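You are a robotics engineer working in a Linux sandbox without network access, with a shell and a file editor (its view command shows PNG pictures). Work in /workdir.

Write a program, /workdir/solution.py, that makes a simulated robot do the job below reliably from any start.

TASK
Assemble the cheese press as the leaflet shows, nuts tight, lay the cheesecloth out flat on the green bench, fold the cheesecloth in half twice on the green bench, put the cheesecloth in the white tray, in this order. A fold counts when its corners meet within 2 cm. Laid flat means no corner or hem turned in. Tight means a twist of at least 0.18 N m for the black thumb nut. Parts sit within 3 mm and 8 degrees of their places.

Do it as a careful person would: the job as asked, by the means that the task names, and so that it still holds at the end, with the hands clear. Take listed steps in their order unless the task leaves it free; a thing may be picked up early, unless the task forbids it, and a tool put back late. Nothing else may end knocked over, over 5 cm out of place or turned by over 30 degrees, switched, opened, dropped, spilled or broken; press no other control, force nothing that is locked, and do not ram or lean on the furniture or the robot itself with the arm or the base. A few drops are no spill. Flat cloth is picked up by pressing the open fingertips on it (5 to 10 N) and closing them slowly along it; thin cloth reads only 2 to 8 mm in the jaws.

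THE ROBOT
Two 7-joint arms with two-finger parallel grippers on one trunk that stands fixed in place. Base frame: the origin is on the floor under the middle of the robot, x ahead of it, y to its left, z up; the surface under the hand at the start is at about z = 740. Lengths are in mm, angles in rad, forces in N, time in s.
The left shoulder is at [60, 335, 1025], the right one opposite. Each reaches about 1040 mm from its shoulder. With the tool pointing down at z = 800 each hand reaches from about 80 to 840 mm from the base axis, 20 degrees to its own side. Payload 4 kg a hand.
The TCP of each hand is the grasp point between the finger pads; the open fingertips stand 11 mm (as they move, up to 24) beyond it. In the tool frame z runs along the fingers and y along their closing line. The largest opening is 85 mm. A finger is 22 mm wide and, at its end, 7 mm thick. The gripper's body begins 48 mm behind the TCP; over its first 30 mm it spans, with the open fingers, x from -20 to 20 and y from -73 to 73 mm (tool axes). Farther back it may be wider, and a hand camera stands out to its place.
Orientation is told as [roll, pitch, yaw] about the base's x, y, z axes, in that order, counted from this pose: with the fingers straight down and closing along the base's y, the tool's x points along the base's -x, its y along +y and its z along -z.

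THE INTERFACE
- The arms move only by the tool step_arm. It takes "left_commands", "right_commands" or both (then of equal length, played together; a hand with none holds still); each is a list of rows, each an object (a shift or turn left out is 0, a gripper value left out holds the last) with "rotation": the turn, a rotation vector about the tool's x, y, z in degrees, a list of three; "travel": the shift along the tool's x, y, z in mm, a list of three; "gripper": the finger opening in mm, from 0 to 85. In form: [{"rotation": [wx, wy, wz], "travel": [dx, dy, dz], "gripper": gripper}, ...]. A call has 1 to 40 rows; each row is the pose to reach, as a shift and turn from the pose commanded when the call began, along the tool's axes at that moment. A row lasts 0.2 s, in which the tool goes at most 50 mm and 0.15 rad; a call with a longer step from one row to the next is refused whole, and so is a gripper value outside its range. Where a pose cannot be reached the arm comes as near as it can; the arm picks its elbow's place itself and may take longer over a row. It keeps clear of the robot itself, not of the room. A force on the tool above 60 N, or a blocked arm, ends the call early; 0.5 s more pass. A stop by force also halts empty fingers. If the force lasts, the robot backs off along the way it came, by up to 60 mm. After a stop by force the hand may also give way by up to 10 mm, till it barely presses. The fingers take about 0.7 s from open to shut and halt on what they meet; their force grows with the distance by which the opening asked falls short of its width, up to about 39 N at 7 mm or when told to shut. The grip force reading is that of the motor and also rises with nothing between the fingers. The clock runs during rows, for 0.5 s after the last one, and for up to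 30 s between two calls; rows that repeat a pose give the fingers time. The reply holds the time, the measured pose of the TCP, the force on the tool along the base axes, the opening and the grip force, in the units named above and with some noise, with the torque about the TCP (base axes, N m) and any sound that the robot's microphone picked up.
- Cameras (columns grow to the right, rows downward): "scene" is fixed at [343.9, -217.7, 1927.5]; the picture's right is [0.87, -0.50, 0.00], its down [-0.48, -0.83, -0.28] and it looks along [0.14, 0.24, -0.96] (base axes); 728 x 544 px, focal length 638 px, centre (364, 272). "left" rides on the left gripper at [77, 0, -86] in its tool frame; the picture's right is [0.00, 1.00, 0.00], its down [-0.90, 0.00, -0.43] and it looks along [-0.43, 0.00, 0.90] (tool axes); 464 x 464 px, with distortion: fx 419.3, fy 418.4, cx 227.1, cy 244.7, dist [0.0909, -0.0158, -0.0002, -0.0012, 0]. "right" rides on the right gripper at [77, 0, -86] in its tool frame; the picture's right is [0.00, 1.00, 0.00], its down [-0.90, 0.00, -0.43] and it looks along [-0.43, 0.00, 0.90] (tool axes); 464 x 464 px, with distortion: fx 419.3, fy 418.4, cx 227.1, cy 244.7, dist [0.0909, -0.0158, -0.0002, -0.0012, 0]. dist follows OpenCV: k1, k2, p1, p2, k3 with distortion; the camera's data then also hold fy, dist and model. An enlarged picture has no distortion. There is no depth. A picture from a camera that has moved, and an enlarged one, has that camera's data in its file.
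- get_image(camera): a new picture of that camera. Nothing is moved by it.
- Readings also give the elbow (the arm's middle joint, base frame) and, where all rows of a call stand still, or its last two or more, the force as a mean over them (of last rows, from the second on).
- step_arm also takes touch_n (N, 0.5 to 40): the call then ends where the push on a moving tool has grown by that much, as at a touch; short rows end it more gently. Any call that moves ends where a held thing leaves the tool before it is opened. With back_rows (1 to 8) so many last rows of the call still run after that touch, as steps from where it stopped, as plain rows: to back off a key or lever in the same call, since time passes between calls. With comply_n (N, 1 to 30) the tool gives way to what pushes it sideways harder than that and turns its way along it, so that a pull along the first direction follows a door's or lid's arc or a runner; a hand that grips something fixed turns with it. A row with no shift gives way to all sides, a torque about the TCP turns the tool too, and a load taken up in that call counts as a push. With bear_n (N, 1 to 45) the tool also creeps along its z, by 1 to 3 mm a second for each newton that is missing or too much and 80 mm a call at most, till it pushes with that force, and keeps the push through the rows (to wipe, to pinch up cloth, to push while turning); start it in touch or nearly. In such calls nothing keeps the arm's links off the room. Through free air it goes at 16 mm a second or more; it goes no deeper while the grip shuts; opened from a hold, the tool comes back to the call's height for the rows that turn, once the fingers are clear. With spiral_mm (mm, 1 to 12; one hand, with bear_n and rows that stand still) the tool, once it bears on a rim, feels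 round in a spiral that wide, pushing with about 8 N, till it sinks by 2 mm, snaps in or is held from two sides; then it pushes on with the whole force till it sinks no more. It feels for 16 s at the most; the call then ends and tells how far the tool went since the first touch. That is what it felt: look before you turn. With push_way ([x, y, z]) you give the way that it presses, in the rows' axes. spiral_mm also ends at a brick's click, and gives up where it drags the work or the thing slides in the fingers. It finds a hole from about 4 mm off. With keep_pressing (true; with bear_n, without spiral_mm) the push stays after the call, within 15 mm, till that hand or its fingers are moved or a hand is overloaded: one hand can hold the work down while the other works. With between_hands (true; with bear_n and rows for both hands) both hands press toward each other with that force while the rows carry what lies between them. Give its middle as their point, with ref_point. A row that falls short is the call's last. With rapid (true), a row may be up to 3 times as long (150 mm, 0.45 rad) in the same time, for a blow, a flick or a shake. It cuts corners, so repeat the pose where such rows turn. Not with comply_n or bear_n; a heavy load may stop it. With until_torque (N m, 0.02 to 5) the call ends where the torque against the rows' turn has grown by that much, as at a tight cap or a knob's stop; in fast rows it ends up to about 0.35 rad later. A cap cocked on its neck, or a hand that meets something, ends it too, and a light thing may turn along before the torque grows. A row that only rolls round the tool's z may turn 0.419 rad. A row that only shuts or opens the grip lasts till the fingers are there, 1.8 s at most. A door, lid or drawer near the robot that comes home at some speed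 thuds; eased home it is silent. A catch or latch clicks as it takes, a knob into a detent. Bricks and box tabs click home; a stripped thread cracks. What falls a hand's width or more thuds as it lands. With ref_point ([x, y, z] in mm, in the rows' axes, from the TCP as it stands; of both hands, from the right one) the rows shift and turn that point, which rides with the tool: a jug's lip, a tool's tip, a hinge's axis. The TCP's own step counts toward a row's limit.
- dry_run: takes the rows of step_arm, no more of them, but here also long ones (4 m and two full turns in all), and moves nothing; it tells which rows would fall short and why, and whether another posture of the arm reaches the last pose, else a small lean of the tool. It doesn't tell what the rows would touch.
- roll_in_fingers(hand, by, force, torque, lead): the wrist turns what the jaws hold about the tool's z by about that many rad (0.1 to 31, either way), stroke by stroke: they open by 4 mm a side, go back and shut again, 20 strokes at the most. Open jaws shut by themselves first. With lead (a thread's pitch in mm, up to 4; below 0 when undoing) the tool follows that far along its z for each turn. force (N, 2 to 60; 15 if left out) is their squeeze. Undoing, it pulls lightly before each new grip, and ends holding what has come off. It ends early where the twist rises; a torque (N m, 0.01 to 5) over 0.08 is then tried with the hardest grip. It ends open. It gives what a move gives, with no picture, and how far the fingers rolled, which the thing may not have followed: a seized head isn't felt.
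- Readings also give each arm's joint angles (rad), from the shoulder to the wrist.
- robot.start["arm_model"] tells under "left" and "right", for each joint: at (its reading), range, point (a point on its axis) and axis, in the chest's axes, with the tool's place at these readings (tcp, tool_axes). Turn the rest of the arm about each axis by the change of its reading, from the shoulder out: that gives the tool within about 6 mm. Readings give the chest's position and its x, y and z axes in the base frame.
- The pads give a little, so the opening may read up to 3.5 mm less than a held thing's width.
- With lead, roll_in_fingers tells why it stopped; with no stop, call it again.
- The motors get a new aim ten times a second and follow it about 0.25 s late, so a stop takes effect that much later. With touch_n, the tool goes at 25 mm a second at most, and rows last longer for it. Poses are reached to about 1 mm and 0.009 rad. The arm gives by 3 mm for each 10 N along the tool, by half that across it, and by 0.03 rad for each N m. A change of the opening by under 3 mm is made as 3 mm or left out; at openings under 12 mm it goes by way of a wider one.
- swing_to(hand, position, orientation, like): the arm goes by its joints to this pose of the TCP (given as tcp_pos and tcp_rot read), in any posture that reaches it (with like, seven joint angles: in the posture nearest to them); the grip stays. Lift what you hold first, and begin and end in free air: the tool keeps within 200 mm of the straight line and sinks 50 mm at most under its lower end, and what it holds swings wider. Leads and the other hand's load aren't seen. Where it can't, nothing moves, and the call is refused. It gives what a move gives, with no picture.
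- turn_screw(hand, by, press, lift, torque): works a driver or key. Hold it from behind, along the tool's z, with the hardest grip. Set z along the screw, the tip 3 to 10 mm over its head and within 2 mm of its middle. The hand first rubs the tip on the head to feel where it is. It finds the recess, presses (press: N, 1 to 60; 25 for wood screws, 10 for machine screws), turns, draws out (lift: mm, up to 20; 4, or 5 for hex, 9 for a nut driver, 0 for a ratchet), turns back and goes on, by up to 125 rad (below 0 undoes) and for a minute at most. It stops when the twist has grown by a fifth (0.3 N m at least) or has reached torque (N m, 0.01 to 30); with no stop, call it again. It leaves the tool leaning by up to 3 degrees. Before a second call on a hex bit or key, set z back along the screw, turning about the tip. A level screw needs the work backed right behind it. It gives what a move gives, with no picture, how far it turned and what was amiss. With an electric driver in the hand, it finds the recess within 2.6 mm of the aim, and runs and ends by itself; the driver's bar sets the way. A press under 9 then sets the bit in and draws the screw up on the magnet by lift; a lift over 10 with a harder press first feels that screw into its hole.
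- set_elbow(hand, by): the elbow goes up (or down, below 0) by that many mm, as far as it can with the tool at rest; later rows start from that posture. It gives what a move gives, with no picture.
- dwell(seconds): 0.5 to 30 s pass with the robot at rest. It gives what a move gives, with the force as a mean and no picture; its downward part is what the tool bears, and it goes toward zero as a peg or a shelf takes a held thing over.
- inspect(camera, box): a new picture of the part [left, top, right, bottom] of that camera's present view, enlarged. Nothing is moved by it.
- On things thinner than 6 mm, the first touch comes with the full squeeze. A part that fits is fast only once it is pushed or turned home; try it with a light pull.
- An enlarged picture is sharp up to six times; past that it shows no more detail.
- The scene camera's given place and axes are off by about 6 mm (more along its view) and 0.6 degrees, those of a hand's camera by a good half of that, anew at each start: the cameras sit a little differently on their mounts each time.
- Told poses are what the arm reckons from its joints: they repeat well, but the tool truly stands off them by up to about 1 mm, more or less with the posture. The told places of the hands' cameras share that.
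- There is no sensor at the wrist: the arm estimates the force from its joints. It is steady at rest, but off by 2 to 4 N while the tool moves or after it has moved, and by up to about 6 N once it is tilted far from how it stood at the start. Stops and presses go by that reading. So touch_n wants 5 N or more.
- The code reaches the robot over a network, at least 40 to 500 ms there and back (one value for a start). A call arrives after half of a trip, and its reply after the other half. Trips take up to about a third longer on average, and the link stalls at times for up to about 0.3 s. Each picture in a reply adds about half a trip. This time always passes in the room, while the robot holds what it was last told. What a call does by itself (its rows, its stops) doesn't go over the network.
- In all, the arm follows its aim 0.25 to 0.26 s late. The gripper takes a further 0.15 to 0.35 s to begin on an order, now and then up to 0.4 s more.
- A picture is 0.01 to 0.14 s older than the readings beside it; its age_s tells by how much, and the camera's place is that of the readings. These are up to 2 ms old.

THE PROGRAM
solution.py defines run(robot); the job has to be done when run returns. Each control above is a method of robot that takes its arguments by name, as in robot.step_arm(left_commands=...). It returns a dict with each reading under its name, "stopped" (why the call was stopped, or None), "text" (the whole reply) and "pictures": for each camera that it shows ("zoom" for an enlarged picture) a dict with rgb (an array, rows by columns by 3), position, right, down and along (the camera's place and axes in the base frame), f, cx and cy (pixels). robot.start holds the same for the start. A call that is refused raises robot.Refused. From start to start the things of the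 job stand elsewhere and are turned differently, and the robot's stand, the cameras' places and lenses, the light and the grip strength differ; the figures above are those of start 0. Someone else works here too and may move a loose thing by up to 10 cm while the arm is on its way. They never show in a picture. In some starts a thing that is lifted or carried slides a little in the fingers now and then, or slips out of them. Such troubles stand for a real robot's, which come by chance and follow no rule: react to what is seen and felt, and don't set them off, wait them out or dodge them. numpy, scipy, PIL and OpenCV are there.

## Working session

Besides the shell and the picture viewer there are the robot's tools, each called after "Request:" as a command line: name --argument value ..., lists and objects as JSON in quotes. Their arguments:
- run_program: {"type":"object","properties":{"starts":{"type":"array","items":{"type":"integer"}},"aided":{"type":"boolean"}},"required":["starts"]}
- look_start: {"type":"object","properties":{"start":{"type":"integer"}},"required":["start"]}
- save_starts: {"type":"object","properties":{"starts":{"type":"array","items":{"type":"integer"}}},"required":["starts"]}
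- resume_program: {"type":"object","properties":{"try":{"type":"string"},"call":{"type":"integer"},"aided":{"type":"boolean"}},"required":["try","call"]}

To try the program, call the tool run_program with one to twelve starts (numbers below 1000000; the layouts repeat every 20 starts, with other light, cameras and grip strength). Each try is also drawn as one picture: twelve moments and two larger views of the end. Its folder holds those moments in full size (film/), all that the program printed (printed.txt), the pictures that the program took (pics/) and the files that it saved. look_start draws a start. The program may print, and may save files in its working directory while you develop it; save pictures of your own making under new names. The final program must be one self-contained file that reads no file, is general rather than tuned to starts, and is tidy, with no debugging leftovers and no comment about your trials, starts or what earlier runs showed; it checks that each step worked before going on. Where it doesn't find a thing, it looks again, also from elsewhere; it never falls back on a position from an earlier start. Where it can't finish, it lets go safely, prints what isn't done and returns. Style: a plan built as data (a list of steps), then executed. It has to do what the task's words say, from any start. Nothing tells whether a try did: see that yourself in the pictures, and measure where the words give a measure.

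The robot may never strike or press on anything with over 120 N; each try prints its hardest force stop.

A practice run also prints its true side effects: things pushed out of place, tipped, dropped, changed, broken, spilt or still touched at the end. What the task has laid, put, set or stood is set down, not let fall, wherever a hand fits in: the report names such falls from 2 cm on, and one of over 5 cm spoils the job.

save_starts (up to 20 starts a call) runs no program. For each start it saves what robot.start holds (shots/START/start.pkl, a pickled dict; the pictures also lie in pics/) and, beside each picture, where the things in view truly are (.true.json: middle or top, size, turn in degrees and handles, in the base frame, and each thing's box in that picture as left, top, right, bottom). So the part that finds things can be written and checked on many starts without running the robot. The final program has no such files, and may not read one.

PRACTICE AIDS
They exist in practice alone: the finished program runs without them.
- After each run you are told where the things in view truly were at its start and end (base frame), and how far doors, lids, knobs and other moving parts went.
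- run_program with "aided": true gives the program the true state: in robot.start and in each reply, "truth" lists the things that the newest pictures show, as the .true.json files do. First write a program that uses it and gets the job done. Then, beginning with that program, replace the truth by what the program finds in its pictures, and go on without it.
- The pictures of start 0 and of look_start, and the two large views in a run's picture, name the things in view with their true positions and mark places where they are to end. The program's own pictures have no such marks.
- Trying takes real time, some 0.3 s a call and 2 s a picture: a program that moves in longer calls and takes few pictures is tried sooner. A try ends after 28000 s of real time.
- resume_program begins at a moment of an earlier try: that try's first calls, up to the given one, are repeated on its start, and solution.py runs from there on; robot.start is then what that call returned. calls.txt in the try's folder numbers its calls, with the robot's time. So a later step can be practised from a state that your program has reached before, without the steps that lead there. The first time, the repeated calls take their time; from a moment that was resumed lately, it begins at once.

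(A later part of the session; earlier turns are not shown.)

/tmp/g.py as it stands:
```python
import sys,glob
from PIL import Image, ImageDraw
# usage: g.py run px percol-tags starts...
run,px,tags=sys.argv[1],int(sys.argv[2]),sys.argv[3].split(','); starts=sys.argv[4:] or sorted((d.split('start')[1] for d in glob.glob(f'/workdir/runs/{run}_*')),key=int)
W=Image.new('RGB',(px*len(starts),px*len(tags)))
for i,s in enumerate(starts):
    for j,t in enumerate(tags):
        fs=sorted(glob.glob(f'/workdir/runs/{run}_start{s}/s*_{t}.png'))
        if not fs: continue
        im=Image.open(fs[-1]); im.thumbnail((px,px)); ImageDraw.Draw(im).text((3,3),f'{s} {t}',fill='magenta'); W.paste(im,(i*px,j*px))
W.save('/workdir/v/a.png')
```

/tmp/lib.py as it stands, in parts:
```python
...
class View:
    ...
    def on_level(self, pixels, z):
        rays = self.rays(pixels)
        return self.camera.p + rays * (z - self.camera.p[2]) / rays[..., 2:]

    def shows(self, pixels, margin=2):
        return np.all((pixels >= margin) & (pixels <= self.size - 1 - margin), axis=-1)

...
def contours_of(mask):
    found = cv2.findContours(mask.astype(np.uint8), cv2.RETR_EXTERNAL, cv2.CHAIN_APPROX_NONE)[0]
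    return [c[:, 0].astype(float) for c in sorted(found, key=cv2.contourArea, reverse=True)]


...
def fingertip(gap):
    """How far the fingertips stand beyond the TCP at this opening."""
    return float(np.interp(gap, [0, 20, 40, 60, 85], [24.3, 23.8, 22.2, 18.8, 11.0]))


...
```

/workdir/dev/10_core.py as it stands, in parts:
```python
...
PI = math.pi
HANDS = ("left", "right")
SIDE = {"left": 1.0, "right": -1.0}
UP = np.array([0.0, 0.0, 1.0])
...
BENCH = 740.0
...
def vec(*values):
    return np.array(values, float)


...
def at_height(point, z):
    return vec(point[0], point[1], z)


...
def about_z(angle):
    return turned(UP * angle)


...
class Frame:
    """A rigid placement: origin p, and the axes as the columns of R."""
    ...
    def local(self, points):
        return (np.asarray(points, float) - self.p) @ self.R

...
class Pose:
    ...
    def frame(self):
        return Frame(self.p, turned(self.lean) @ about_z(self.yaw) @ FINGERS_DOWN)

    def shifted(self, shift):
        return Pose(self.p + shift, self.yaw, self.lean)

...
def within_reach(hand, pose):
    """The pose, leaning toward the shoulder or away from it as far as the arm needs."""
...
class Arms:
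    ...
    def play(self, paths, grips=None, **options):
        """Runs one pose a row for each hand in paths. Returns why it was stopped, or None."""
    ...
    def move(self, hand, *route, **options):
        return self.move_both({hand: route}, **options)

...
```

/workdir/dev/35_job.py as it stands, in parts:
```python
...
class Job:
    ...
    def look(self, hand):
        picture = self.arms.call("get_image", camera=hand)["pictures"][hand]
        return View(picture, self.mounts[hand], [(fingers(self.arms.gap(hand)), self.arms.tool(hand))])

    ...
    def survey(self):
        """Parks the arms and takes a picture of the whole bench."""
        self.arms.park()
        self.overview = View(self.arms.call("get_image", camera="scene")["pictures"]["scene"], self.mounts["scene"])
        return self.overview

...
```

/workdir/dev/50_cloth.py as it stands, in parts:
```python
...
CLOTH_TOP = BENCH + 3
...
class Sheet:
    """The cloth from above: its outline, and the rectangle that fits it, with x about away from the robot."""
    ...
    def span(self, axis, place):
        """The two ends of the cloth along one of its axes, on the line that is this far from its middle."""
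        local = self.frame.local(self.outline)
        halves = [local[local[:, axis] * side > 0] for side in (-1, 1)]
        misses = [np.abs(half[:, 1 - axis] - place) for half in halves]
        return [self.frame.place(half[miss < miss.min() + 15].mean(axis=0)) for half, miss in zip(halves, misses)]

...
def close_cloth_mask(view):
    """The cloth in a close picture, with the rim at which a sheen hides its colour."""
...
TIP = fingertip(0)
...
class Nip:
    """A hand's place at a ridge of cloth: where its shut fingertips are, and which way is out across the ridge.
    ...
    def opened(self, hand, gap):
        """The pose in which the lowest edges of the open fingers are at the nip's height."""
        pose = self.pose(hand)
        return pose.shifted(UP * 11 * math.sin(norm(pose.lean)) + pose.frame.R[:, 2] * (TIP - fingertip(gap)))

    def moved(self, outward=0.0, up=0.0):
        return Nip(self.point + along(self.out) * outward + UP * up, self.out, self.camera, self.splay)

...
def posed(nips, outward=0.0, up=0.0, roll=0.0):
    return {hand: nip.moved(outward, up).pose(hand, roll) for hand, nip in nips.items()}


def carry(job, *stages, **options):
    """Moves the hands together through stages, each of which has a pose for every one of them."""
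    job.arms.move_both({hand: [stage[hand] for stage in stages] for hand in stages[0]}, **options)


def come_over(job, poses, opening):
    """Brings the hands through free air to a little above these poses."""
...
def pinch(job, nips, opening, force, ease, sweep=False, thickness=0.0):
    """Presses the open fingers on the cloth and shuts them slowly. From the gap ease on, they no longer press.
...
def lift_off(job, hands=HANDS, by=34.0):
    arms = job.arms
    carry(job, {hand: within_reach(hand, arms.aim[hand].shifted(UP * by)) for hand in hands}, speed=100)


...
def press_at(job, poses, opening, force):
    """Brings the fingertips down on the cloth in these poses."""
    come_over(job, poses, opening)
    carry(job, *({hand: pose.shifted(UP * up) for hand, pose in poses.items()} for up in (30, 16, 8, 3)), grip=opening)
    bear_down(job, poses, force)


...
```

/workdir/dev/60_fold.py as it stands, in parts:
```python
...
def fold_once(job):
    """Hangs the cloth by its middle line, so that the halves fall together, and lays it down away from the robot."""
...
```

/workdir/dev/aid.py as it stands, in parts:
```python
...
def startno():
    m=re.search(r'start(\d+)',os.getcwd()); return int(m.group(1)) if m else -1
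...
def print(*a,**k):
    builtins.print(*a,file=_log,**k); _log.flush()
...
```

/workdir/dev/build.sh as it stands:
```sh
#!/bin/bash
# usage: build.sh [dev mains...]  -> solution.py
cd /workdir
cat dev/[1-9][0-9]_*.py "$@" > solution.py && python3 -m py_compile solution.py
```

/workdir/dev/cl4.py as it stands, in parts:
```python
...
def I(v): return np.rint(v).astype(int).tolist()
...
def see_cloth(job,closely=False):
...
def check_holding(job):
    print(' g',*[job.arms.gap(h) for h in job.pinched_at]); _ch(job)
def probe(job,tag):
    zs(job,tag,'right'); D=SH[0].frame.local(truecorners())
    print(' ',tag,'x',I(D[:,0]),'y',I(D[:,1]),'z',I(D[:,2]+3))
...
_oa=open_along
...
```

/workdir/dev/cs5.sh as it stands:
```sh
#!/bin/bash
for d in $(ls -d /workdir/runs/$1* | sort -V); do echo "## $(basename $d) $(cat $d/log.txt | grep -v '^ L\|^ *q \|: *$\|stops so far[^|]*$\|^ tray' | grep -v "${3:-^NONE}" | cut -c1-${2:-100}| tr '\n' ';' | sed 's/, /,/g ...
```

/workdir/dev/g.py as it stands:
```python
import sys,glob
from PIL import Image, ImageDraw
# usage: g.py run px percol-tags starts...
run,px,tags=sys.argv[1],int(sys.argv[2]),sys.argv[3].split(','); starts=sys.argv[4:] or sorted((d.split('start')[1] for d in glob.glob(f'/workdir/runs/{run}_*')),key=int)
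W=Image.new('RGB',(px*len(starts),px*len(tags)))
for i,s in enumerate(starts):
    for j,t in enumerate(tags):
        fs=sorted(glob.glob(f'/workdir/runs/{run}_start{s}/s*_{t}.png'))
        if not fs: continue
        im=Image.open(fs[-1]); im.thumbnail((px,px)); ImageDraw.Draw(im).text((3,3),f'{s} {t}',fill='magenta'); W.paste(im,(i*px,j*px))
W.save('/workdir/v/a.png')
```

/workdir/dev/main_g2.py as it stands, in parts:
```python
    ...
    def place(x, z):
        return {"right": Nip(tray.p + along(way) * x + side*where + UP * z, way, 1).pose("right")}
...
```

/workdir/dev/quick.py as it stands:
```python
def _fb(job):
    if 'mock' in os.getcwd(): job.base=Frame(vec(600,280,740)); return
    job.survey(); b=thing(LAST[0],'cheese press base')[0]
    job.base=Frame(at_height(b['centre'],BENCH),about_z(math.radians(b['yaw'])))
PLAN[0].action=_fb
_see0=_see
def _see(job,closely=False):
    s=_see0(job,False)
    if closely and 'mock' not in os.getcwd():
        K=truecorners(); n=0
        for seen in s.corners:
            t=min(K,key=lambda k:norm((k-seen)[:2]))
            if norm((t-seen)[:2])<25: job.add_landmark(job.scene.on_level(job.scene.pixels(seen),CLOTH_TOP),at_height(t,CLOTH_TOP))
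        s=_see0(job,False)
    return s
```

View /workdir/v/a.png

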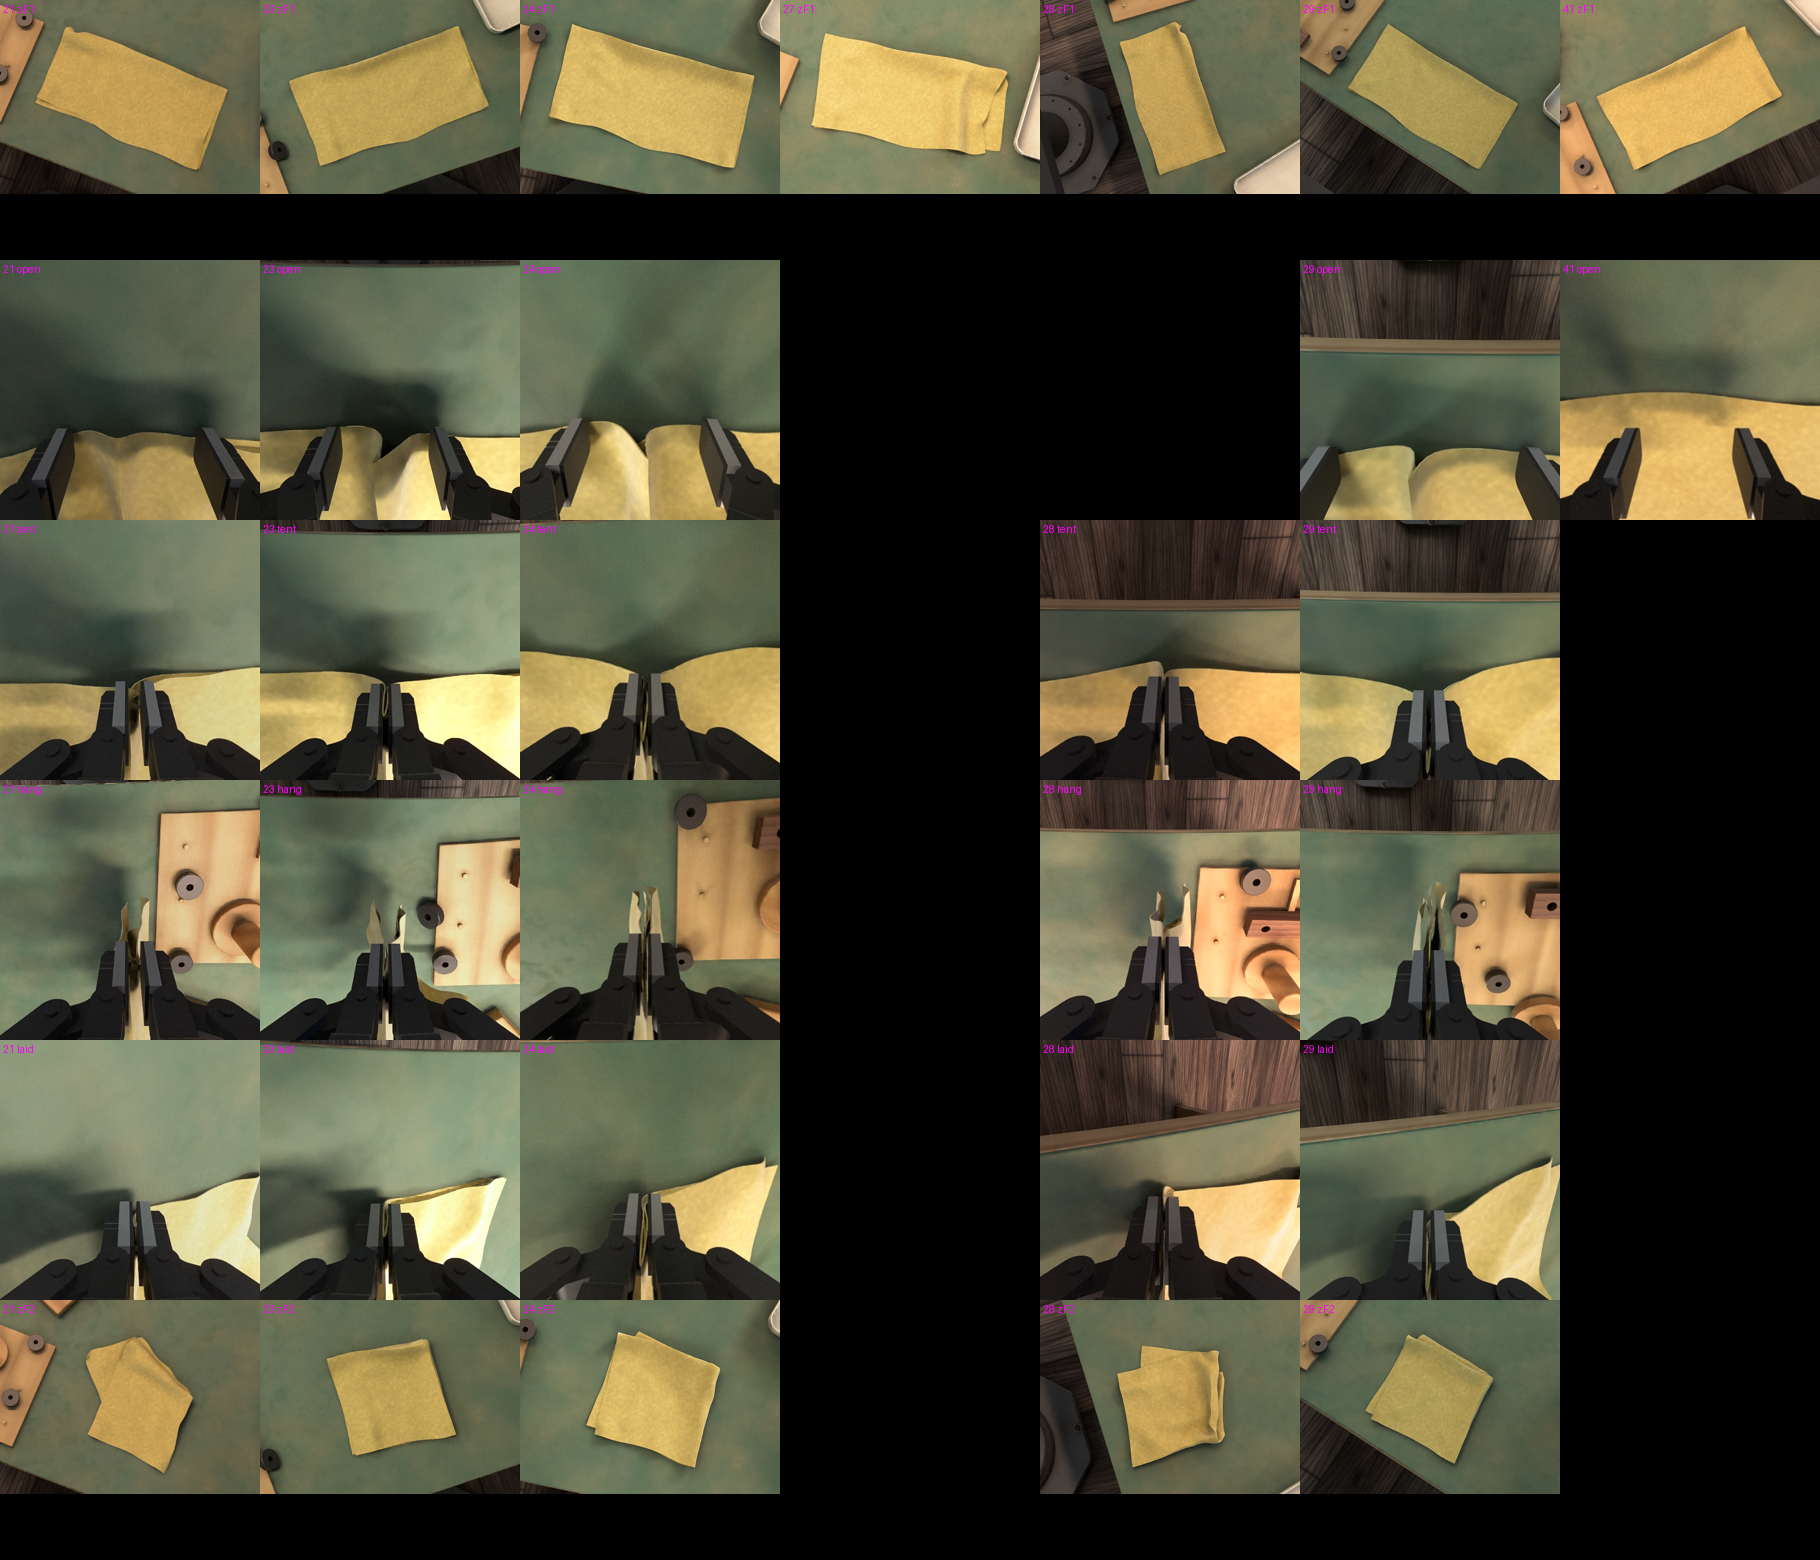

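```bash
cd /workdir; cat > dev/main_g4.py <<'E'
N=startno()
def fold_again(job,opening=48,force=8,inset=16,h=0,h2=None,reopen=0,low=1.5,e=0,first=False,hemop=48,hemf=6,cycle=False,push=20):
    arms=job.arms; shift=0
    def nip(h,x,y,z,splay): return Nip(m.place(vec(x,y,z)),m.yaw,SIDE[h],splay)
    def line(x,z,r=0,e=e):
        return posed({'left':nip('left',x,59,z,0.1),'right':nip('right',x-e*r,-59+extra,z-e*(1-r),0.1*(extra>4))},roll=-0.55*r)
    def gather(hand,ref,wide):
        def pose(gap): return ref.shifted(UP*(fingertip(gap)-TIP))
        arms.move(hand,pose(wide),speed=60,rest=1); probe(job,'low')
        gaps=[*np.linspace(wide,14,math.ceil((wide-14)/7)+1)[1:],14,0,0,0,0]
        arms.play({hand:[pose(g+4) for g in gaps]},gaps)
    def hem_at():
        view=job.look('right'); px=np.concatenate([np.zeros((0,2)),*contours_of(close_cloth_mask(view))])
        L=m.local(view.on_level(px[view.shows(px,3)],CLOTH_TOP))
        ys=[L[(np.abs(L[:,0]*s-36)<8),1].min(initial=0) for s in(-1,1)]; print(' hem',I(ys)); return np.mean(ys) if max(ys)<-20 else -73
    strip=see_cloth(job,closely=True); extra=0
    hem=strip.frame.local(strip.span(0,0)[0])[0]
    m=Frame(at_height(strip.frame.place(vec(hem+inset+57,0,0)),BENCH+2),about_z(strip.frame.yaw-PI/2))
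    P={'left':nip('left',0,57,0,0.1),'right':nip('right',0,-57,0,0)}
    if cycle:
        T={k:P[k].opened(k,84) for k in HANDS}; press_at(job,T,84,force)
        gaps=[78,72,66,60,54,48,42,36,34,34,40,46,52,58,64,70,76,82,84,84,84]
        arms.play({k:[P[k].opened(k,(g+gaps[max(0,i-2)])/2).shifted(arms.aim[k].p-T[k].p) for i,g in enumerate(gaps)] for k in HANDS},gaps,bear_n=force)
        lift_off(job,HANDS,25); probe(job,'open')
    if first:
        come_over(job,posed(P),hemop); y0=hem_at()
        pinch(job,{'left':P['left']},opening,force,14); keep=job.pinched_at
        arms.move('left',nip('left',0,57,h+2,0.1+h/300).pose('left'),speed=70,rest=1)
        if h2 is not None: arms.move('left',nip('left',0,57,h2,0.1+h/300).pose('left'),speed=70,rest=1)
        probe(job,'open'); shift=float(np.clip(hem_at()-y0,-8,24))
        R=nip('right',0,-57+shift,0,0.1*(shift>8))
        if hemf: pinch(job,{'right':R},hemop,hemf,14); job.pinched_at.update(keep)
        else: gather('right',R.moved(up=3).pose('right'),hemop); job.pinched_at['right']=arms.aim['right']
        extra=max(0,118-math.hypot(116-shift,(h if h2 is None else h2)-e)-2); print(' shift',round(shift),'extra',round(extra))
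    else:
        pinch(job,P,opening,force,14)
        ref=arms.aim['right'].shifted(UP*low)
        if reopen:
            carry(job,{k:arms.aim[k].shifted(UP*max(h,3)) for k in HANDS},speed=60)
            arms.play({'right':[arms.aim['right']]*4},[14,reopen,reopen,reopen]); gather('right',ref,reopen)
    check_holding(job)
    hang,end=164-opening/2,50
    carry(job,line(0,max(30+e,h2 or h)),speed=100,rest=1); probe(job,'tent')
    carry(job,line(0,hang+49),line(end-hang-75,hang+51),speed=130,rest=2)
    check_holding(job); probe(job,'hang')
    carry(job,line(end-hang-75,hang-2),line(end-hang-15,hang-25),line(end-45,40+e*.3,0.7),line(end-12,13,1),line(end,9,1),speed=120,rest=1)
    ahead,aims=m.R[:,0],job.arms.aim
    _oa(job,dict.fromkeys(HANDS,ahead+UP*0.52),30)
    carry(job,*({h:within_reach(h,aims[h].shifted(s)) for h in HANDS} for s in (ahead*(push+e/2),ahead*(push+e/2+10)+UP*30)),speed=100)
    see_cloth(job)
VAR={24:{'first':True,'h':25,'e':5},28:{'first':True,'h':50,'hemop':60,'e':18},21:{'first':True,'h':80,'h2':45,'hemop':64,'hemf':0,'e':18},
29:{'first':True,'opening':72,'h':6,'e':-8},44:{'cycle':True},48:{'reopen':50,'h':32,'low':7,'e':24},49:{'force':4}}
A=VAR.get(N,{}); print('V',A)
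def f1(job):
    try: fold_once(job)
    except Spoilt as t: print('F1 SPOILT',t)
PLAN[10].action=f1
PLAN[11].action=lambda job:fold_again(job,**A)
for s in PLAN[9:]: s.tries=1
PLAN[9].tries=3
if 'mock' in os.getcwd():
    Sheet.measures=lambda *a:True; Sheet.lies_flat=True; Sheet.corner_gap=lambda *a:0
    PLAN[8].action=lambda job:job.survey()
PLAN=PLAN[:1]+PLAN[8:12]+PLAN[13:]
E
dev/build.sh dev/aid.py dev/cl4.py dev/quick.py dev/main_g4.py && python3 dev/mock.py 24 28 21 29 44 48 49 2>&1 | tail -20; grep -h "again" /tmp/mock_start*/log.txt | sort | uniq -c
```

```text
24 calls 104 Not done: put the cloth in the tray
28 calls 104 Not done: put the cloth in the tray
21 calls 103 Not done: put the cloth in the tray
29 calls 104 Not done: put the cloth in the tray
44 calls 100 Not done: put the cloth in the tray
48 calls 99 Not done: put the cloth in the tray
49 calls 94 Not done: put the cloth in the tray
      1 Not done: lay the cloth out flat; fold the cloth in half; fold the cloth in half again; put the tray back in its place; put the cloth in the tray
```

Request:
run_program --starts '[24,28,21,29,44,48,49]' --aided true

```text
start 24: the program ran to its end; ended at 297 s after 120 calls; force stops 0; side effects: none; picture: runs/070_start24/film.png
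truly, at the start (base frame, mm): cheese press base middle [595.0, 347.0, 810.0], turned 71.0 degrees; cheese hoop middle [392.0, 456.0, 775.0], turned -137.0 degrees; wooden follower middle [355.0, 326.0, 784.0], turned 59.0 degrees; press bar middle [272.0, 364.0, 766.0], turned -92.0 degrees; black thumb nut middle [427.0, 194.0, 757.0], turned -164.0 degrees; black thumb nut middle [244.0, 205.0, 757.0], turned 128.0 degrees; cheesecloth middle [427.0, -9.0, 749.0], its own corners [[565.0, -77.0, 741.0], [561.0, 83.0, 741.0], [267.0, 54.0, 741.0], [328.0, -158.0, 741.0]], 58% lying open; green bench top [613.0, -120.0, 740.0], turned -90.0 degrees; cloth tray top [564.0, -308.0, 744.0], turned -107.0 degrees; press parts board middle [341.0, 327.0, 748.0], turned -92.0 degrees; white tray middle [564.0, -308.0, 755.0], turned -107.0 degrees
truly, at the end (base frame, mm): cheese press base middle [595.0, 347.0, 810.0], turned 71.0 degrees; cheese hoop middle [392.0, 456.0, 775.0], turned -137.0 degrees; wooden follower middle [355.0, 326.0, 784.0], turned 59.0 degrees; press bar middle [272.0, 364.0, 766.0], turned -92.0 degrees; black thumb nut middle [427.0, 194.0, 757.0], turned -164.0 degrees; black thumb nut middle [244.0, 205.0, 757.0], turned 128.0 degrees; cheesecloth middle [575.0, -278.0, 748.0], its own corners [[559.0, -179.0, 775.0], [554.0, -192.0, 784.0], [499.0, -204.0, 745.0], [525.0, -190.0, 750.0]], 29% lying open; green bench top [613.0, -120.0, 740.0], turned -90.0 degrees; cloth tray top [568.0, -309.0, 744.0], turned -108.0 degrees; brown shorts middle [611.0, -582.0, 772.0], its own corners (two of the hem, then the upper outer ends) [[568.0, -543.0, 741.0], [588.0, -649.0, 741.0], [616.0, -661.0, 763.0], [525.0, -550.0, 741.0]], the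 middle of its top edge [625.0, -662.0, 791.0], 21% lying open; press parts board middle [341.0, 327.0, 748.0], turned -92.0 degrees; white tray middle [568.0, -309.0, 755.0], turned -108.0 degrees

start 28: the program ran to its end; ended at 309 s after 130 calls; force stops 0; side effects: none; picture: runs/070_start28/film.png
truly, at the start (base frame, mm): cheese press base middle [740.0, 286.0, 810.0], turned -23.0 degrees; cheese hoop middle [543.0, 405.0, 775.0], turned 86.0 degrees; wooden follower middle [540.0, 263.0, 784.0], turned -92.0 degrees; press bar middle [467.0, 310.0, 762.0], turned -91.0 degrees; black thumb nut middle [409.0, 295.0, 757.0], turned -133.0 degrees; black thumb nut middle [411.0, 220.0, 757.0], turned -156.0 degrees; cheesecloth middle [646.0, -13.0, 748.0], its own corners [[751.0, -153.0, 741.0], [801.0, 35.0, 741.0], [515.0, 97.0, 741.0], [509.0, -127.0, 741.0]], 58% lying open; green bench top [763.0, -170.0, 740.0], turned -90.0 degrees; cloth tray top [673.0, -319.0, 744.0], turned -78.0 degrees; press parts board middle [501.0, 289.0, 748.0], turned -92.0 degrees; white tray middle [673.0, -319.0, 755.0], turned -78.0 degrees
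truly, at the end (base frame, mm): cheese press base middle [740.0, 286.0, 810.0], turned -23.0 degrees; cheese hoop middle [543.0, 405.0, 775.0], turned 86.0 degrees; wooden follower middle [540.0, 263.0, 784.0], turned -92.0 degrees; press bar middle [467.0, 310.0, 762.0], turned -91.0 degrees; black thumb nut middle [409.0, 295.0, 757.0], turned -133.0 degrees; black thumb nut middle [411.0, 220.0, 757.0], turned -156.0 degrees; cheesecloth middle [669.0, -343.0, 748.0], its own corners [[604.0, -289.0, 746.0], [573.0, -288.0, 750.0], [571.0, -312.0, 745.0], [595.0, -274.0, 748.0]], 28% lying open; green bench top [763.0, -170.0, 740.0], turned -90.0 degrees; cloth tray top [681.0, -361.0, 744.0], turned -78.0 degrees; brown shorts middle [761.0, -632.0, 772.0], its own corners (two of the hem, then the upper outer ends) [[718.0, -593.0, 741.0], [738.0, -700.0, 741.0], [766.0, -711.0, 763.0], [675.0, -600.0, 741.0]], the middle of its top edge [774.0, -712.0, 791.0], 21% lying open; press parts board middle [501.0, 289.0, 748.0], turned -92.0 degrees

start 21: the program ran to its end; ended at 316 s after 129 calls; force stops 0; side effects: none; picture: runs/070_start21/film.png
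truly, at the start (base frame, mm): cheese press base middle [638.0, 226.0, 810.0], turned -113.0 degrees; cheese hoop middle [452.0, 393.0, 775.0], turned -155.0 degrees; wooden follower middle [431.0, 252.0, 784.0], turned -91.0 degrees; press bar middle [323.0, 341.0, 765.0], turned -119.0 degrees; black thumb nut middle [369.0, 179.0, 757.0], turned 23.0 degrees; black thumb nut middle [480.0, 176.0, 757.0], turned -160.0 degrees; cheesecloth middle [454.0, -79.0, 750.0], its own corners [[569.0, -177.0, 741.0], [595.0, -12.0, 741.0], [317.0, 18.0, 741.0], [318.0, -195.0, 741.0]], 56% lying open; green bench top [663.0, -170.0, 740.0], turned -90.0 degrees; cloth tray top [523.0, -358.0, 744.0], turned -74.0 degrees; press parts board middle [392.0, 278.0, 748.0], turned -91.0 degrees; white tray middle [523.0, -358.0, 755.0], turned -74.0 degrees
truly, at the end (base frame, mm): cheese press base middle [638.0, 226.0, 810.0], turned -113.0 degrees; cheese hoop middle [452.0, 393.0, 775.0], turned -155.0 degrees; wooden follower middle [431.0, 252.0, 784.0], turned -91.0 degrees; press bar middle [323.0, 341.0, 765.0], turned -119.0 degrees; black thumb nut middle [369.0, 179.0, 757.0], turned 23.0 degrees; black thumb nut middle [480.0, 176.0, 757.0], turned -160.0 degrees; cheesecloth middle [525.0, -365.0, 747.0], its own corners [[434.0, -301.0, 759.0], [446.0, -298.0, 761.0], [437.0, -324.0, 749.0], [434.0, -317.0, 745.0]], 28% lying open; green bench top [663.0, -170.0, 740.0], turned -90.0 degrees; cloth tray top [533.0, -394.0, 744.0], turned -74.0 degrees; brown shorts middle [661.0, -632.0, 772.0], its own corners (two of the hem, then the upper outer ends) [[618.0, -593.0, 741.0], [638.0, -700.0, 741.0], [666.0, -711.0, 763.0], [575.0, -600.0, 741.0]],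 the middle of its top edge [674.0, -712.0, 791.0], 21% lying open; white tray middle [533.0, -394.0, 755.0], turned -74.0 degrees; press parts board middle [392.0, 278.0, 748.0], turned -91.0 degrees

start 29: the program ran to its end; ended at 365 s after 150 calls; force stops 0; side effects: none; picture: runs/070_start29/film.png
truly, at the start (base frame, mm): cheese press base middle [694.0, 291.0, 810.0], turned -84.0 degrees; cheese hoop middle [481.0, 450.0, 775.0], turned -41.0 degrees; wooden follower middle [569.0, 319.0, 781.0], turned -85.0 degrees; press bar middle [380.0, 360.0, 766.0], turned -90.0 degrees; black thumb nut middle [396.0, 196.0, 757.0], turned -101.0 degrees; black thumb nut middle [497.0, 249.0, 757.0], turned -93.0 degrees; cheesecloth middle [608.0, -14.0, 750.0], its own corners [[738.0, -99.0, 741.0], [752.0, 70.0, 741.0], [458.0, 71.0, 741.0], [495.0, -148.0, 741.0]], 59% lying open; green bench top [713.0, -120.0, 740.0], turned -90.0 degrees; cloth tray top [625.0, -311.0, 744.0], turned -99.0 degrees; press parts board middle [450.0, 325.0, 748.0], turned -90.0 degrees; white tray middle [625.0, -311.0, 755.0], turned -99.0 degrees
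truly, at the end (base frame, mm): cheese press base middle [694.0, 291.0, 810.0], turned -84.0 degrees; cheese hoop middle [481.0, 450.0, 775.0], turned -41.0 degrees; wooden follower middle [569.0, 319.0, 781.0], turned -85.0 degrees; press bar middle [380.0, 360.0, 766.0], turned -90.0 degrees; black thumb nut middle [396.0, 196.0, 757.0], turned -101.0 degrees; black thumb nut middle [497.0, 249.0, 757.0], turned -93.0 degrees; cheesecloth middle [618.0, -312.0, 749.0], its own corners [[566.0, -217.0, 771.0], [567.0, -230.0, 755.0], [535.0, -246.0, 745.0], [548.0, -233.0, 745.0]], 28% lying open; green bench top [713.0, -120.0, 740.0], turned -90.0 degrees; cloth tray top [619.0, -343.0, 744.0], turned -99.0 degrees; brown shorts middle [711.0, -582.0, 772.0], its own corners (two of the hem, then the upper outer ends) [[668.0, -543.0, 741.0], [688.0, -650.0, 741.0], [716.0, -661.0, 763.0], [625.0, -550.0, 741.0]], the middle of its top edge [724.0, -662.0, 791.0], 21% lying open; press parts board middle [450.0, 325.0, 748.0], turned -90.0 degrees; white tray middle [619.0, -343.0, 755.0], turned -99.0 degrees

start 44: the program ran to its end; ended at 145 s after 62 calls; force stops 2, the hardest at 60 N; side effects: none; picture: runs/070_start44/film.png
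truly, at the start (base frame, mm): cheese press base middle [595.0, 347.0, 810.0], turned 71.0 degrees; cheese hoop middle [393.0, 456.0, 775.0], turned -137.0 degrees; wooden follower middle [355.0, 326.0, 784.0], turned 59.0 degrees; press bar middle [272.0, 364.0, 766.0], turned -92.0 degrees; black thumb nut middle [427.0, 194.0, 757.0], turned -164.0 degrees; black thumb nut middle [244.0, 204.0, 757.0], turned 128.0 degrees; cheesecloth middle [427.0, -10.0, 749.0], its own corners [[565.0, -78.0, 741.0], [561.0, 83.0, 741.0], [267.0, 54.0, 741.0], [328.0, -158.0, 741.0]], 58% lying open; green bench top [613.0, -120.0, 740.0], turned -90.0 degrees; cloth tray top [564.0, -308.0, 744.0], turned -107.0 degrees; press parts board middle [341.0, 327.0, 748.0], turned -92.0 degrees; white tray middle [564.0, -308.0, 755.0], turned -107.0 degrees
truly, at the end (base frame, mm): cheese press base middle [595.0, 347.0, 810.0], turned 71.0 degrees; cheese hoop middle [393.0, 456.0, 775.0], turned -137.0 degrees; wooden follower middle [355.0, 326.0, 784.0], turned 59.0 degrees; press bar middle [272.0, 364.0, 766.0], turned -92.0 degrees; black thumb nut middle [427.0, 194.0, 757.0], turned -164.0 degrees; black thumb nut middle [244.0, 204.0, 757.0], turned 128.0 degrees; cheesecloth middle [503.0, -94.0, 756.0], its own corners [[509.0, -102.0, 741.0], [560.0, -27.0, 741.0], [496.0, -72.0, 741.0], [317.0, -132.0, 741.0]], 29% lying open; green bench top [613.0, -120.0, 740.0], turned -90.0 degrees; cloth tray top [564.0, -308.0, 744.0], turned -107.0 degrees; white tray middle [564.0, -308.0, 755.0], turned -107.0 degrees

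start 48: the program ran to its end; ended at 291 s after 125 calls; force stops 0; side effects: cloth tray was pushed out of place; picture: runs/070_start48/film.png
truly, at the start (base frame, mm): cheese press base middle [740.0, 286.0, 810.0], turned -23.0 degrees; cheese hoop middle [543.0, 405.0, 775.0], turned 86.0 degrees; wooden follower middle [540.0, 263.0, 784.0], turned -92.0 degrees; press bar middle [467.0, 310.0, 762.0], turned -91.0 degrees; black thumb nut middle [409.0, 295.0, 757.0], turned -133.0 degrees; black thumb nut middle [411.0, 220.0, 757.0], turned -156.0 degrees; cheesecloth middle [646.0, -13.0, 748.0], its own corners [[751.0, -153.0, 741.0], [801.0, 35.0, 741.0], [515.0, 97.0, 741.0], [509.0, -127.0, 741.0]], 58% lying open; green bench top [763.0, -170.0, 740.0], turned -90.0 degrees; cloth tray top [673.0, -319.0, 744.0], turned -78.0 degrees; press parts board middle [501.0, 289.0, 748.0], turned -92.0 degrees
truly, at the end (base frame, mm): cheese press base middle [740.0, 286.0, 810.0], turned -23.0 degrees; cheese hoop middle [543.0, 405.0, 775.0], turned 86.0 degrees; wooden follower middle [540.0, 263.0, 784.0], turned -92.0 degrees; press bar middle [467.0, 310.0, 762.0], turned -91.0 degrees; black thumb nut middle [409.0, 295.0, 757.0], turned -133.0 degrees; black thumb nut middle [411.0, 220.0, 757.0], turned -156.0 degrees; cheesecloth middle [674.0, -353.0, 747.0], its own corners [[599.0, -278.0, 745.0], [580.0, -280.0, 746.0], [582.0, -303.0, 745.0], [599.0, -302.0, 745.0]], 29% lying open; green bench top [763.0, -170.0, 740.0], turned -90.0 degrees; cloth tray top [684.0, -375.0, 744.0], turned -78.0 degrees; brown shorts middle [761.0, -632.0, 772.0], its own corners (two of the hem, then the upper outer ends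) [[718.0, -593.0, 741.0], [738.0, -700.0, 741.0], [766.0, -711.0, 763.0], [675.0, -600.0, 741.0]], the middle of its top edge [774.0, -712.0, 791.0], 21% lying open; press parts board middle [501.0, 289.0, 748.0], turned -92.0 degrees

start 49: the program ran to its end; ended at 296 s after 120 calls; force stops 0; side effects: cloth tray was pushed out of place; picture: runs/070_start49/film.png
truly, at the start (base frame, mm): cheese press base middle [694.0, 291.0, 810.0], turned -84.0 degrees; cheese hoop middle [481.0, 450.0, 775.0], turned -41.0 degrees; wooden follower middle [569.0, 319.0, 781.0], turned -85.0 degrees; press bar middle [380.0, 360.0, 766.0], turned -90.0 degrees; black thumb nut middle [396.0, 196.0, 757.0], turned -101.0 degrees; black thumb nut middle [497.0, 249.0, 757.0], turned -93.0 degrees; cheesecloth middle [608.0, -14.0, 750.0], its own corners [[738.0, -99.0, 741.0], [752.0, 70.0, 741.0], [458.0, 71.0, 741.0], [495.0, -148.0, 741.0]], 59% lying open; green bench top [713.0, -120.0, 740.0], turned -90.0 degrees; cloth tray top [625.0, -311.0, 744.0], turned -99.0 degrees; press parts board middle [450.0, 325.0, 748.0], turned -90.0 degrees; white tray middle [625.0, -311.0, 755.0], turned -99.0 degrees
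truly, at the end (base frame, mm): cheese press base middle [694.0, 291.0, 810.0], turned -84.0 degrees; cheese hoop middle [481.0, 450.0, 775.0], turned -41.0 degrees; wooden follower middle [569.0, 319.0, 781.0], turned -85.0 degrees; press bar middle [380.0, 360.0, 766.0], turned -90.0 degrees; black thumb nut middle [396.0, 196.0, 757.0], turned -101.0 degrees; black thumb nut middle [497.0, 249.0, 757.0], turned -93.0 degrees; cheesecloth middle [620.0, -332.0, 748.0], its own corners [[566.0, -235.0, 768.0], [576.0, -247.0, 776.0], [547.0, -272.0, 748.0], [550.0, -264.0, 745.0]], 29% lying open; green bench top [713.0, -120.0, 740.0], turned -90.0 degrees; cloth tray top [617.0, -362.0, 744.0], turned -100.0 degrees; brown shorts middle [710.0, -585.0, 772.0], its own corners (two of the hem, then the upper outer ends) [[668.0, -545.0, 741.0], [688.0, -650.0, 741.0], [717.0, -663.0, 761.0], [624.0, -552.0, 741.0]], the middle of its top edge [725.0, -665.0, 790.0], 21% lying open; press parts board middle [450.0, 325.0, 748.0], turned -90.0 degrees; white tray middle [617.0, -362.0, 755.0], turned -100.0 degrees
```

```bash
cd /workdir; dev/cs5.sh 070 130 | cut -c1-1100; python3 dev/g.py 070 260 open,low,tent,hang,zF2,zT
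```

```text
## 070_start21 V {'first': True,'h': 80,'h2': 45,'hemop': 64,'hemf': 0,'e': 18}; g 2.1 2.1; g 2.1 2.1;F0 [310,310] K [159,-156] [163,158] [-156,146] [-148,-165] 0.99; g 1.5 2.1; g 1.5 2.1; #77 step_arm: left hand out of reach,: row 4 (row 4: joint 6 at its end (1 is at the shoulder);;F1 [157,315] miss [-3,1,-8] [1,3,-1] gap [0,0]; hem [-70,-73]; g 4.8; open x [-17,-43,-45,-12] y [-147,127,119,-141] z [1,2,2,6]; hem [-44,-46]; low x [-17,-43,-45,-12] y [-147,128,120,-141] z [1,2,2,6]; shift 24 extra 20; g 2.1 3.6; tent x [-43,-45,-54,-47] y [-130,131,117,-113] z [2,3,1,6]; g 2.1 3.6; hang x [-53,-37,-52,-56] y [165,176,172,168] z [31,31,50,51];F2 [158,156] SPREAD 26/26 x [-3,9,-2,-4] y [8,11,-8,-11] z [1,1,3,1]; g 4.4; g 1.5; g 1.5;T [159,166] SPREAD 28/30 x [-2,11,-4,-5] y [10,10,-13,-6] z [19,21,9,5];Done: the press is assembled and the folded cloth lies in the tray.; 
## 070_start24 V {'first': True,'h': 25,'e': 5}; g 4.4 1.5; g 1.5 1.5;F0 [314,315] K [161,-156] [164,155] [-157,147] [-150,-163] 0.99; g 2.0 2.0; g 2.0 2.0;F1 [158,320] miss [2,-2,-2] [-2,-4,0] gap [6,0]; hem [-73,-78]; g 2.7; open x [-35,-60,-57,-36] y [-152,146,147,-150] z [1,1,1,3]; hem [-64,-63]; g 12.1; shift 12 extra 10; g 12.1 2.7; tent x [-48,-72,-74,-51] y [-140,129,124,-135] z [1,1,1,2]; g 12.1 2.7; hang x [-3,-12,-67,-42] y [152,177,165,166] z [19,20,63,48];F2 [162,168] SPREAD 72/75 x [16,36,-35,-17] y [28,-5,-15,-8] z [1,20,1,4]; g 6.8; g 2.0; g 2.0;T [165,169] SPREAD 65/72 x [20,19,-30,-9] y [19,5,-22,-1] z [35,44,5,10];Done: the press is assembled and the folded cloth lies in the tray.; 
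## 070_start28 V {'first': True,'h': 50,'hemop': 60,'e': 18}; g 2.1 2.1; g 2.1 2.1;F0 [314,309] K [160,-156] [160,158] [-157,149] [-152,-163] 0.99; g 2.3 1.6; g 2.3 1.6; #77 step_arm: right hand out of reach,: row 4 (row 4: joint 6 at its end (1 is at the shoulder);F1 [156,316] miss [4,0,-2] [9,4,-1] gap [0,0]; hem [-76,-79]; g 3.7; open x [-30,-49,-54,-29] y [-143,137,135,-144] z [1,2,2,3]; hem [-57,-52]; g 10.3; shift 23 extra 18; g 10.3 2.8; tent x [-56,-78,-81,-57] y [-109,95,93,-109] z [1,2,2,2]; g 3.2 2.8; hang x [-41,-75,-81,-55] y [166,172,172,147] z [48,63,71,52];F2 [161,154] SPREAD 41/41 x [23,-13,-17,7] y [-10,3,-1,8] z [3,1,2,1]; g 3.2; g 2.8; g 2.8;T [160,152] SPREAD 45/45 x [18,-11,-20,14] y [-4,6,-16,13] z [6,10,5,8];Done: the press is assembled and the folded cloth lies in the tray.; 
## 070_start29 V {'first': True,'opening': 72,'h': 6,'e': -8}; g 1.6 0.0;lay the cloth out flat: the right hand does not hold the cloth; g 2.3 2.3; g 2.0 2.3;F0 [312,312] K [158,-155] [161,158] [-158,152] [-152,-160] 1.0; g 3.2 1.6; g 2.0 1.6;F1 [158,313] miss [4,2,-1] [14,4,0] gap [15,0]; hem [-68,-72]; g 2.3; open x [-39,-43,-55,-40] y [-153,142,140,-154] z [1,1,1,2]; hem [-64,-68]; g 10.8; shift 4 extra 3; g 10.8 2.3; tent x [-59,-62,-76,-59] y [-137,125,121,-138] z [1,1,1,2]; g 10.8 2.3; hang x [-61,-47,-79,-72] y [143,153,154,146] z [34,41,60,48]; !! swing_to was refused: it found no way there; nothing moved;F2 [167,157] SPREAD 39/39 x [9,15,-19,-5] y [-2,13,-7,-4] z [1,2,1,1]; g 1.6; g 1.6; g 1.6;T [169,168] SPREAD 42/50 x [10,13,-17,-6] y [16,3,-17,-2] z [31,15,5,5];Done: the press is assembled and the folded cloth lies in the tray.; 
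## 070_start44 V {'cycle': True}; g 1.1 1.6; g 0.0 1.6;lay the cloth out flat: the left hand does not hold the cloth; #33 step_arm: left hand out of reach,: row 4 (row 4: the arm would meet the other arm; short by; #34 step_arm: left hand out of reach,: row 1 (row 1: the arm would meet the other arm; short by; g 0.0 0.0;lay the cloth out flat: the left hand does not hold the cloth; #39 step_arm: stops so far: 2,the hardest at 60 N | stopped in row 4 (right hand): the force on the tool passed its limit at 60; !! swing_to was refused: it found no way there; nothing moved; g 0.0 0.0;lay the cloth out flat: the left hand does not hold the cloth; #57 step_arm: stops so far: 3,the hardest at 60 N | stopped in row 3 (right hand): the force on the tool passed its limit at 60;Not done: lay the cloth out flat; fold the cloth in half; fold the cloth in half again; put the cloth in the tray; 
## 070_start48 V {'reopen': 50,'h': 32,'low': 7,'e': 24}; g 1.6 1.6; g 1.6 1.6;F0 [311,313] K [163,-156] [159,158] [-159,145] [-152,-165] 0.99; g 2.8 1.6; g 2.8 1.6; #77 step_arm: right hand out of reach,: row 4 (row 4: joint 6 at its end (1 is at the shoulder);F1 [150,308] miss [2,-3,-1] [-9,4,0] gap [0,0]; g 1.6 2.8; low x [-76,-94,-87,-77] y [-130,130,125,-117] z [1,2,2,2]; g 1.6 3.6; tent x [-76,-105,-102,-79] y [-118,102,88,-103] z [1,2,2,2]; g 1.6 3.6; hang x [-63,-84,-86,-65] y [160,177,178,160] z [34,37,58,53]; #102 step_arm: left hand out of reach,: row 15 (row 15: the arm would meet the other arm; short; #105 step_arm: left hand out of reach,: row 4 (row 4: the arm would meet the other arm; short b;F2 [164,168] SPREAD 29/29 x [11,-9,-10,7] y [11,10,-9,-11] z [1,2,2,1]; g 7.6; g 1.6; g 1.6;T [163,174] SPREAD 30/30 x [11,-8,-10,7] y [11,12,-11,-13] z [5,6,5,5];Done: the press is assembled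 and the folded cloth lies in the tray.; 
## 070_start49 V {'force': 4}; g 2.0 2.0; g 2.0 2.0;F0 [320,317] K [175,-160] [175,155] [-141,147] [-136,-164] 1.0; g 2.0 2.0; g 2.0 2.0;F1 [159,328] miss [-16,-11,-1] [-32,-13,1] gap [35,0];F1 SPOILT the corners do not meet; g 2.4 1.6; g 2.4 1.6; tent x [-53,-74,-51,-45] y [-152,140,134,-130] z [1,2,2,2]; g 2.4 1.6; hang x [-23,-21,-43,-50] y [173,179,182,151] z [17,18,51,55];F2 [154,172] SPREAD 45/46 x [6,11,-7,-10] y [19,17,-13,-22] z [1,12,4,1]; g 6.8; g 2.0; g 2.0;T [157,177] SPREAD 42/47 x [3,15,-10,-8] y [20,10,-19,-11] z [28,36,8,5];Done: the press is assembled and the folded cloth lies in the tray.; 
```

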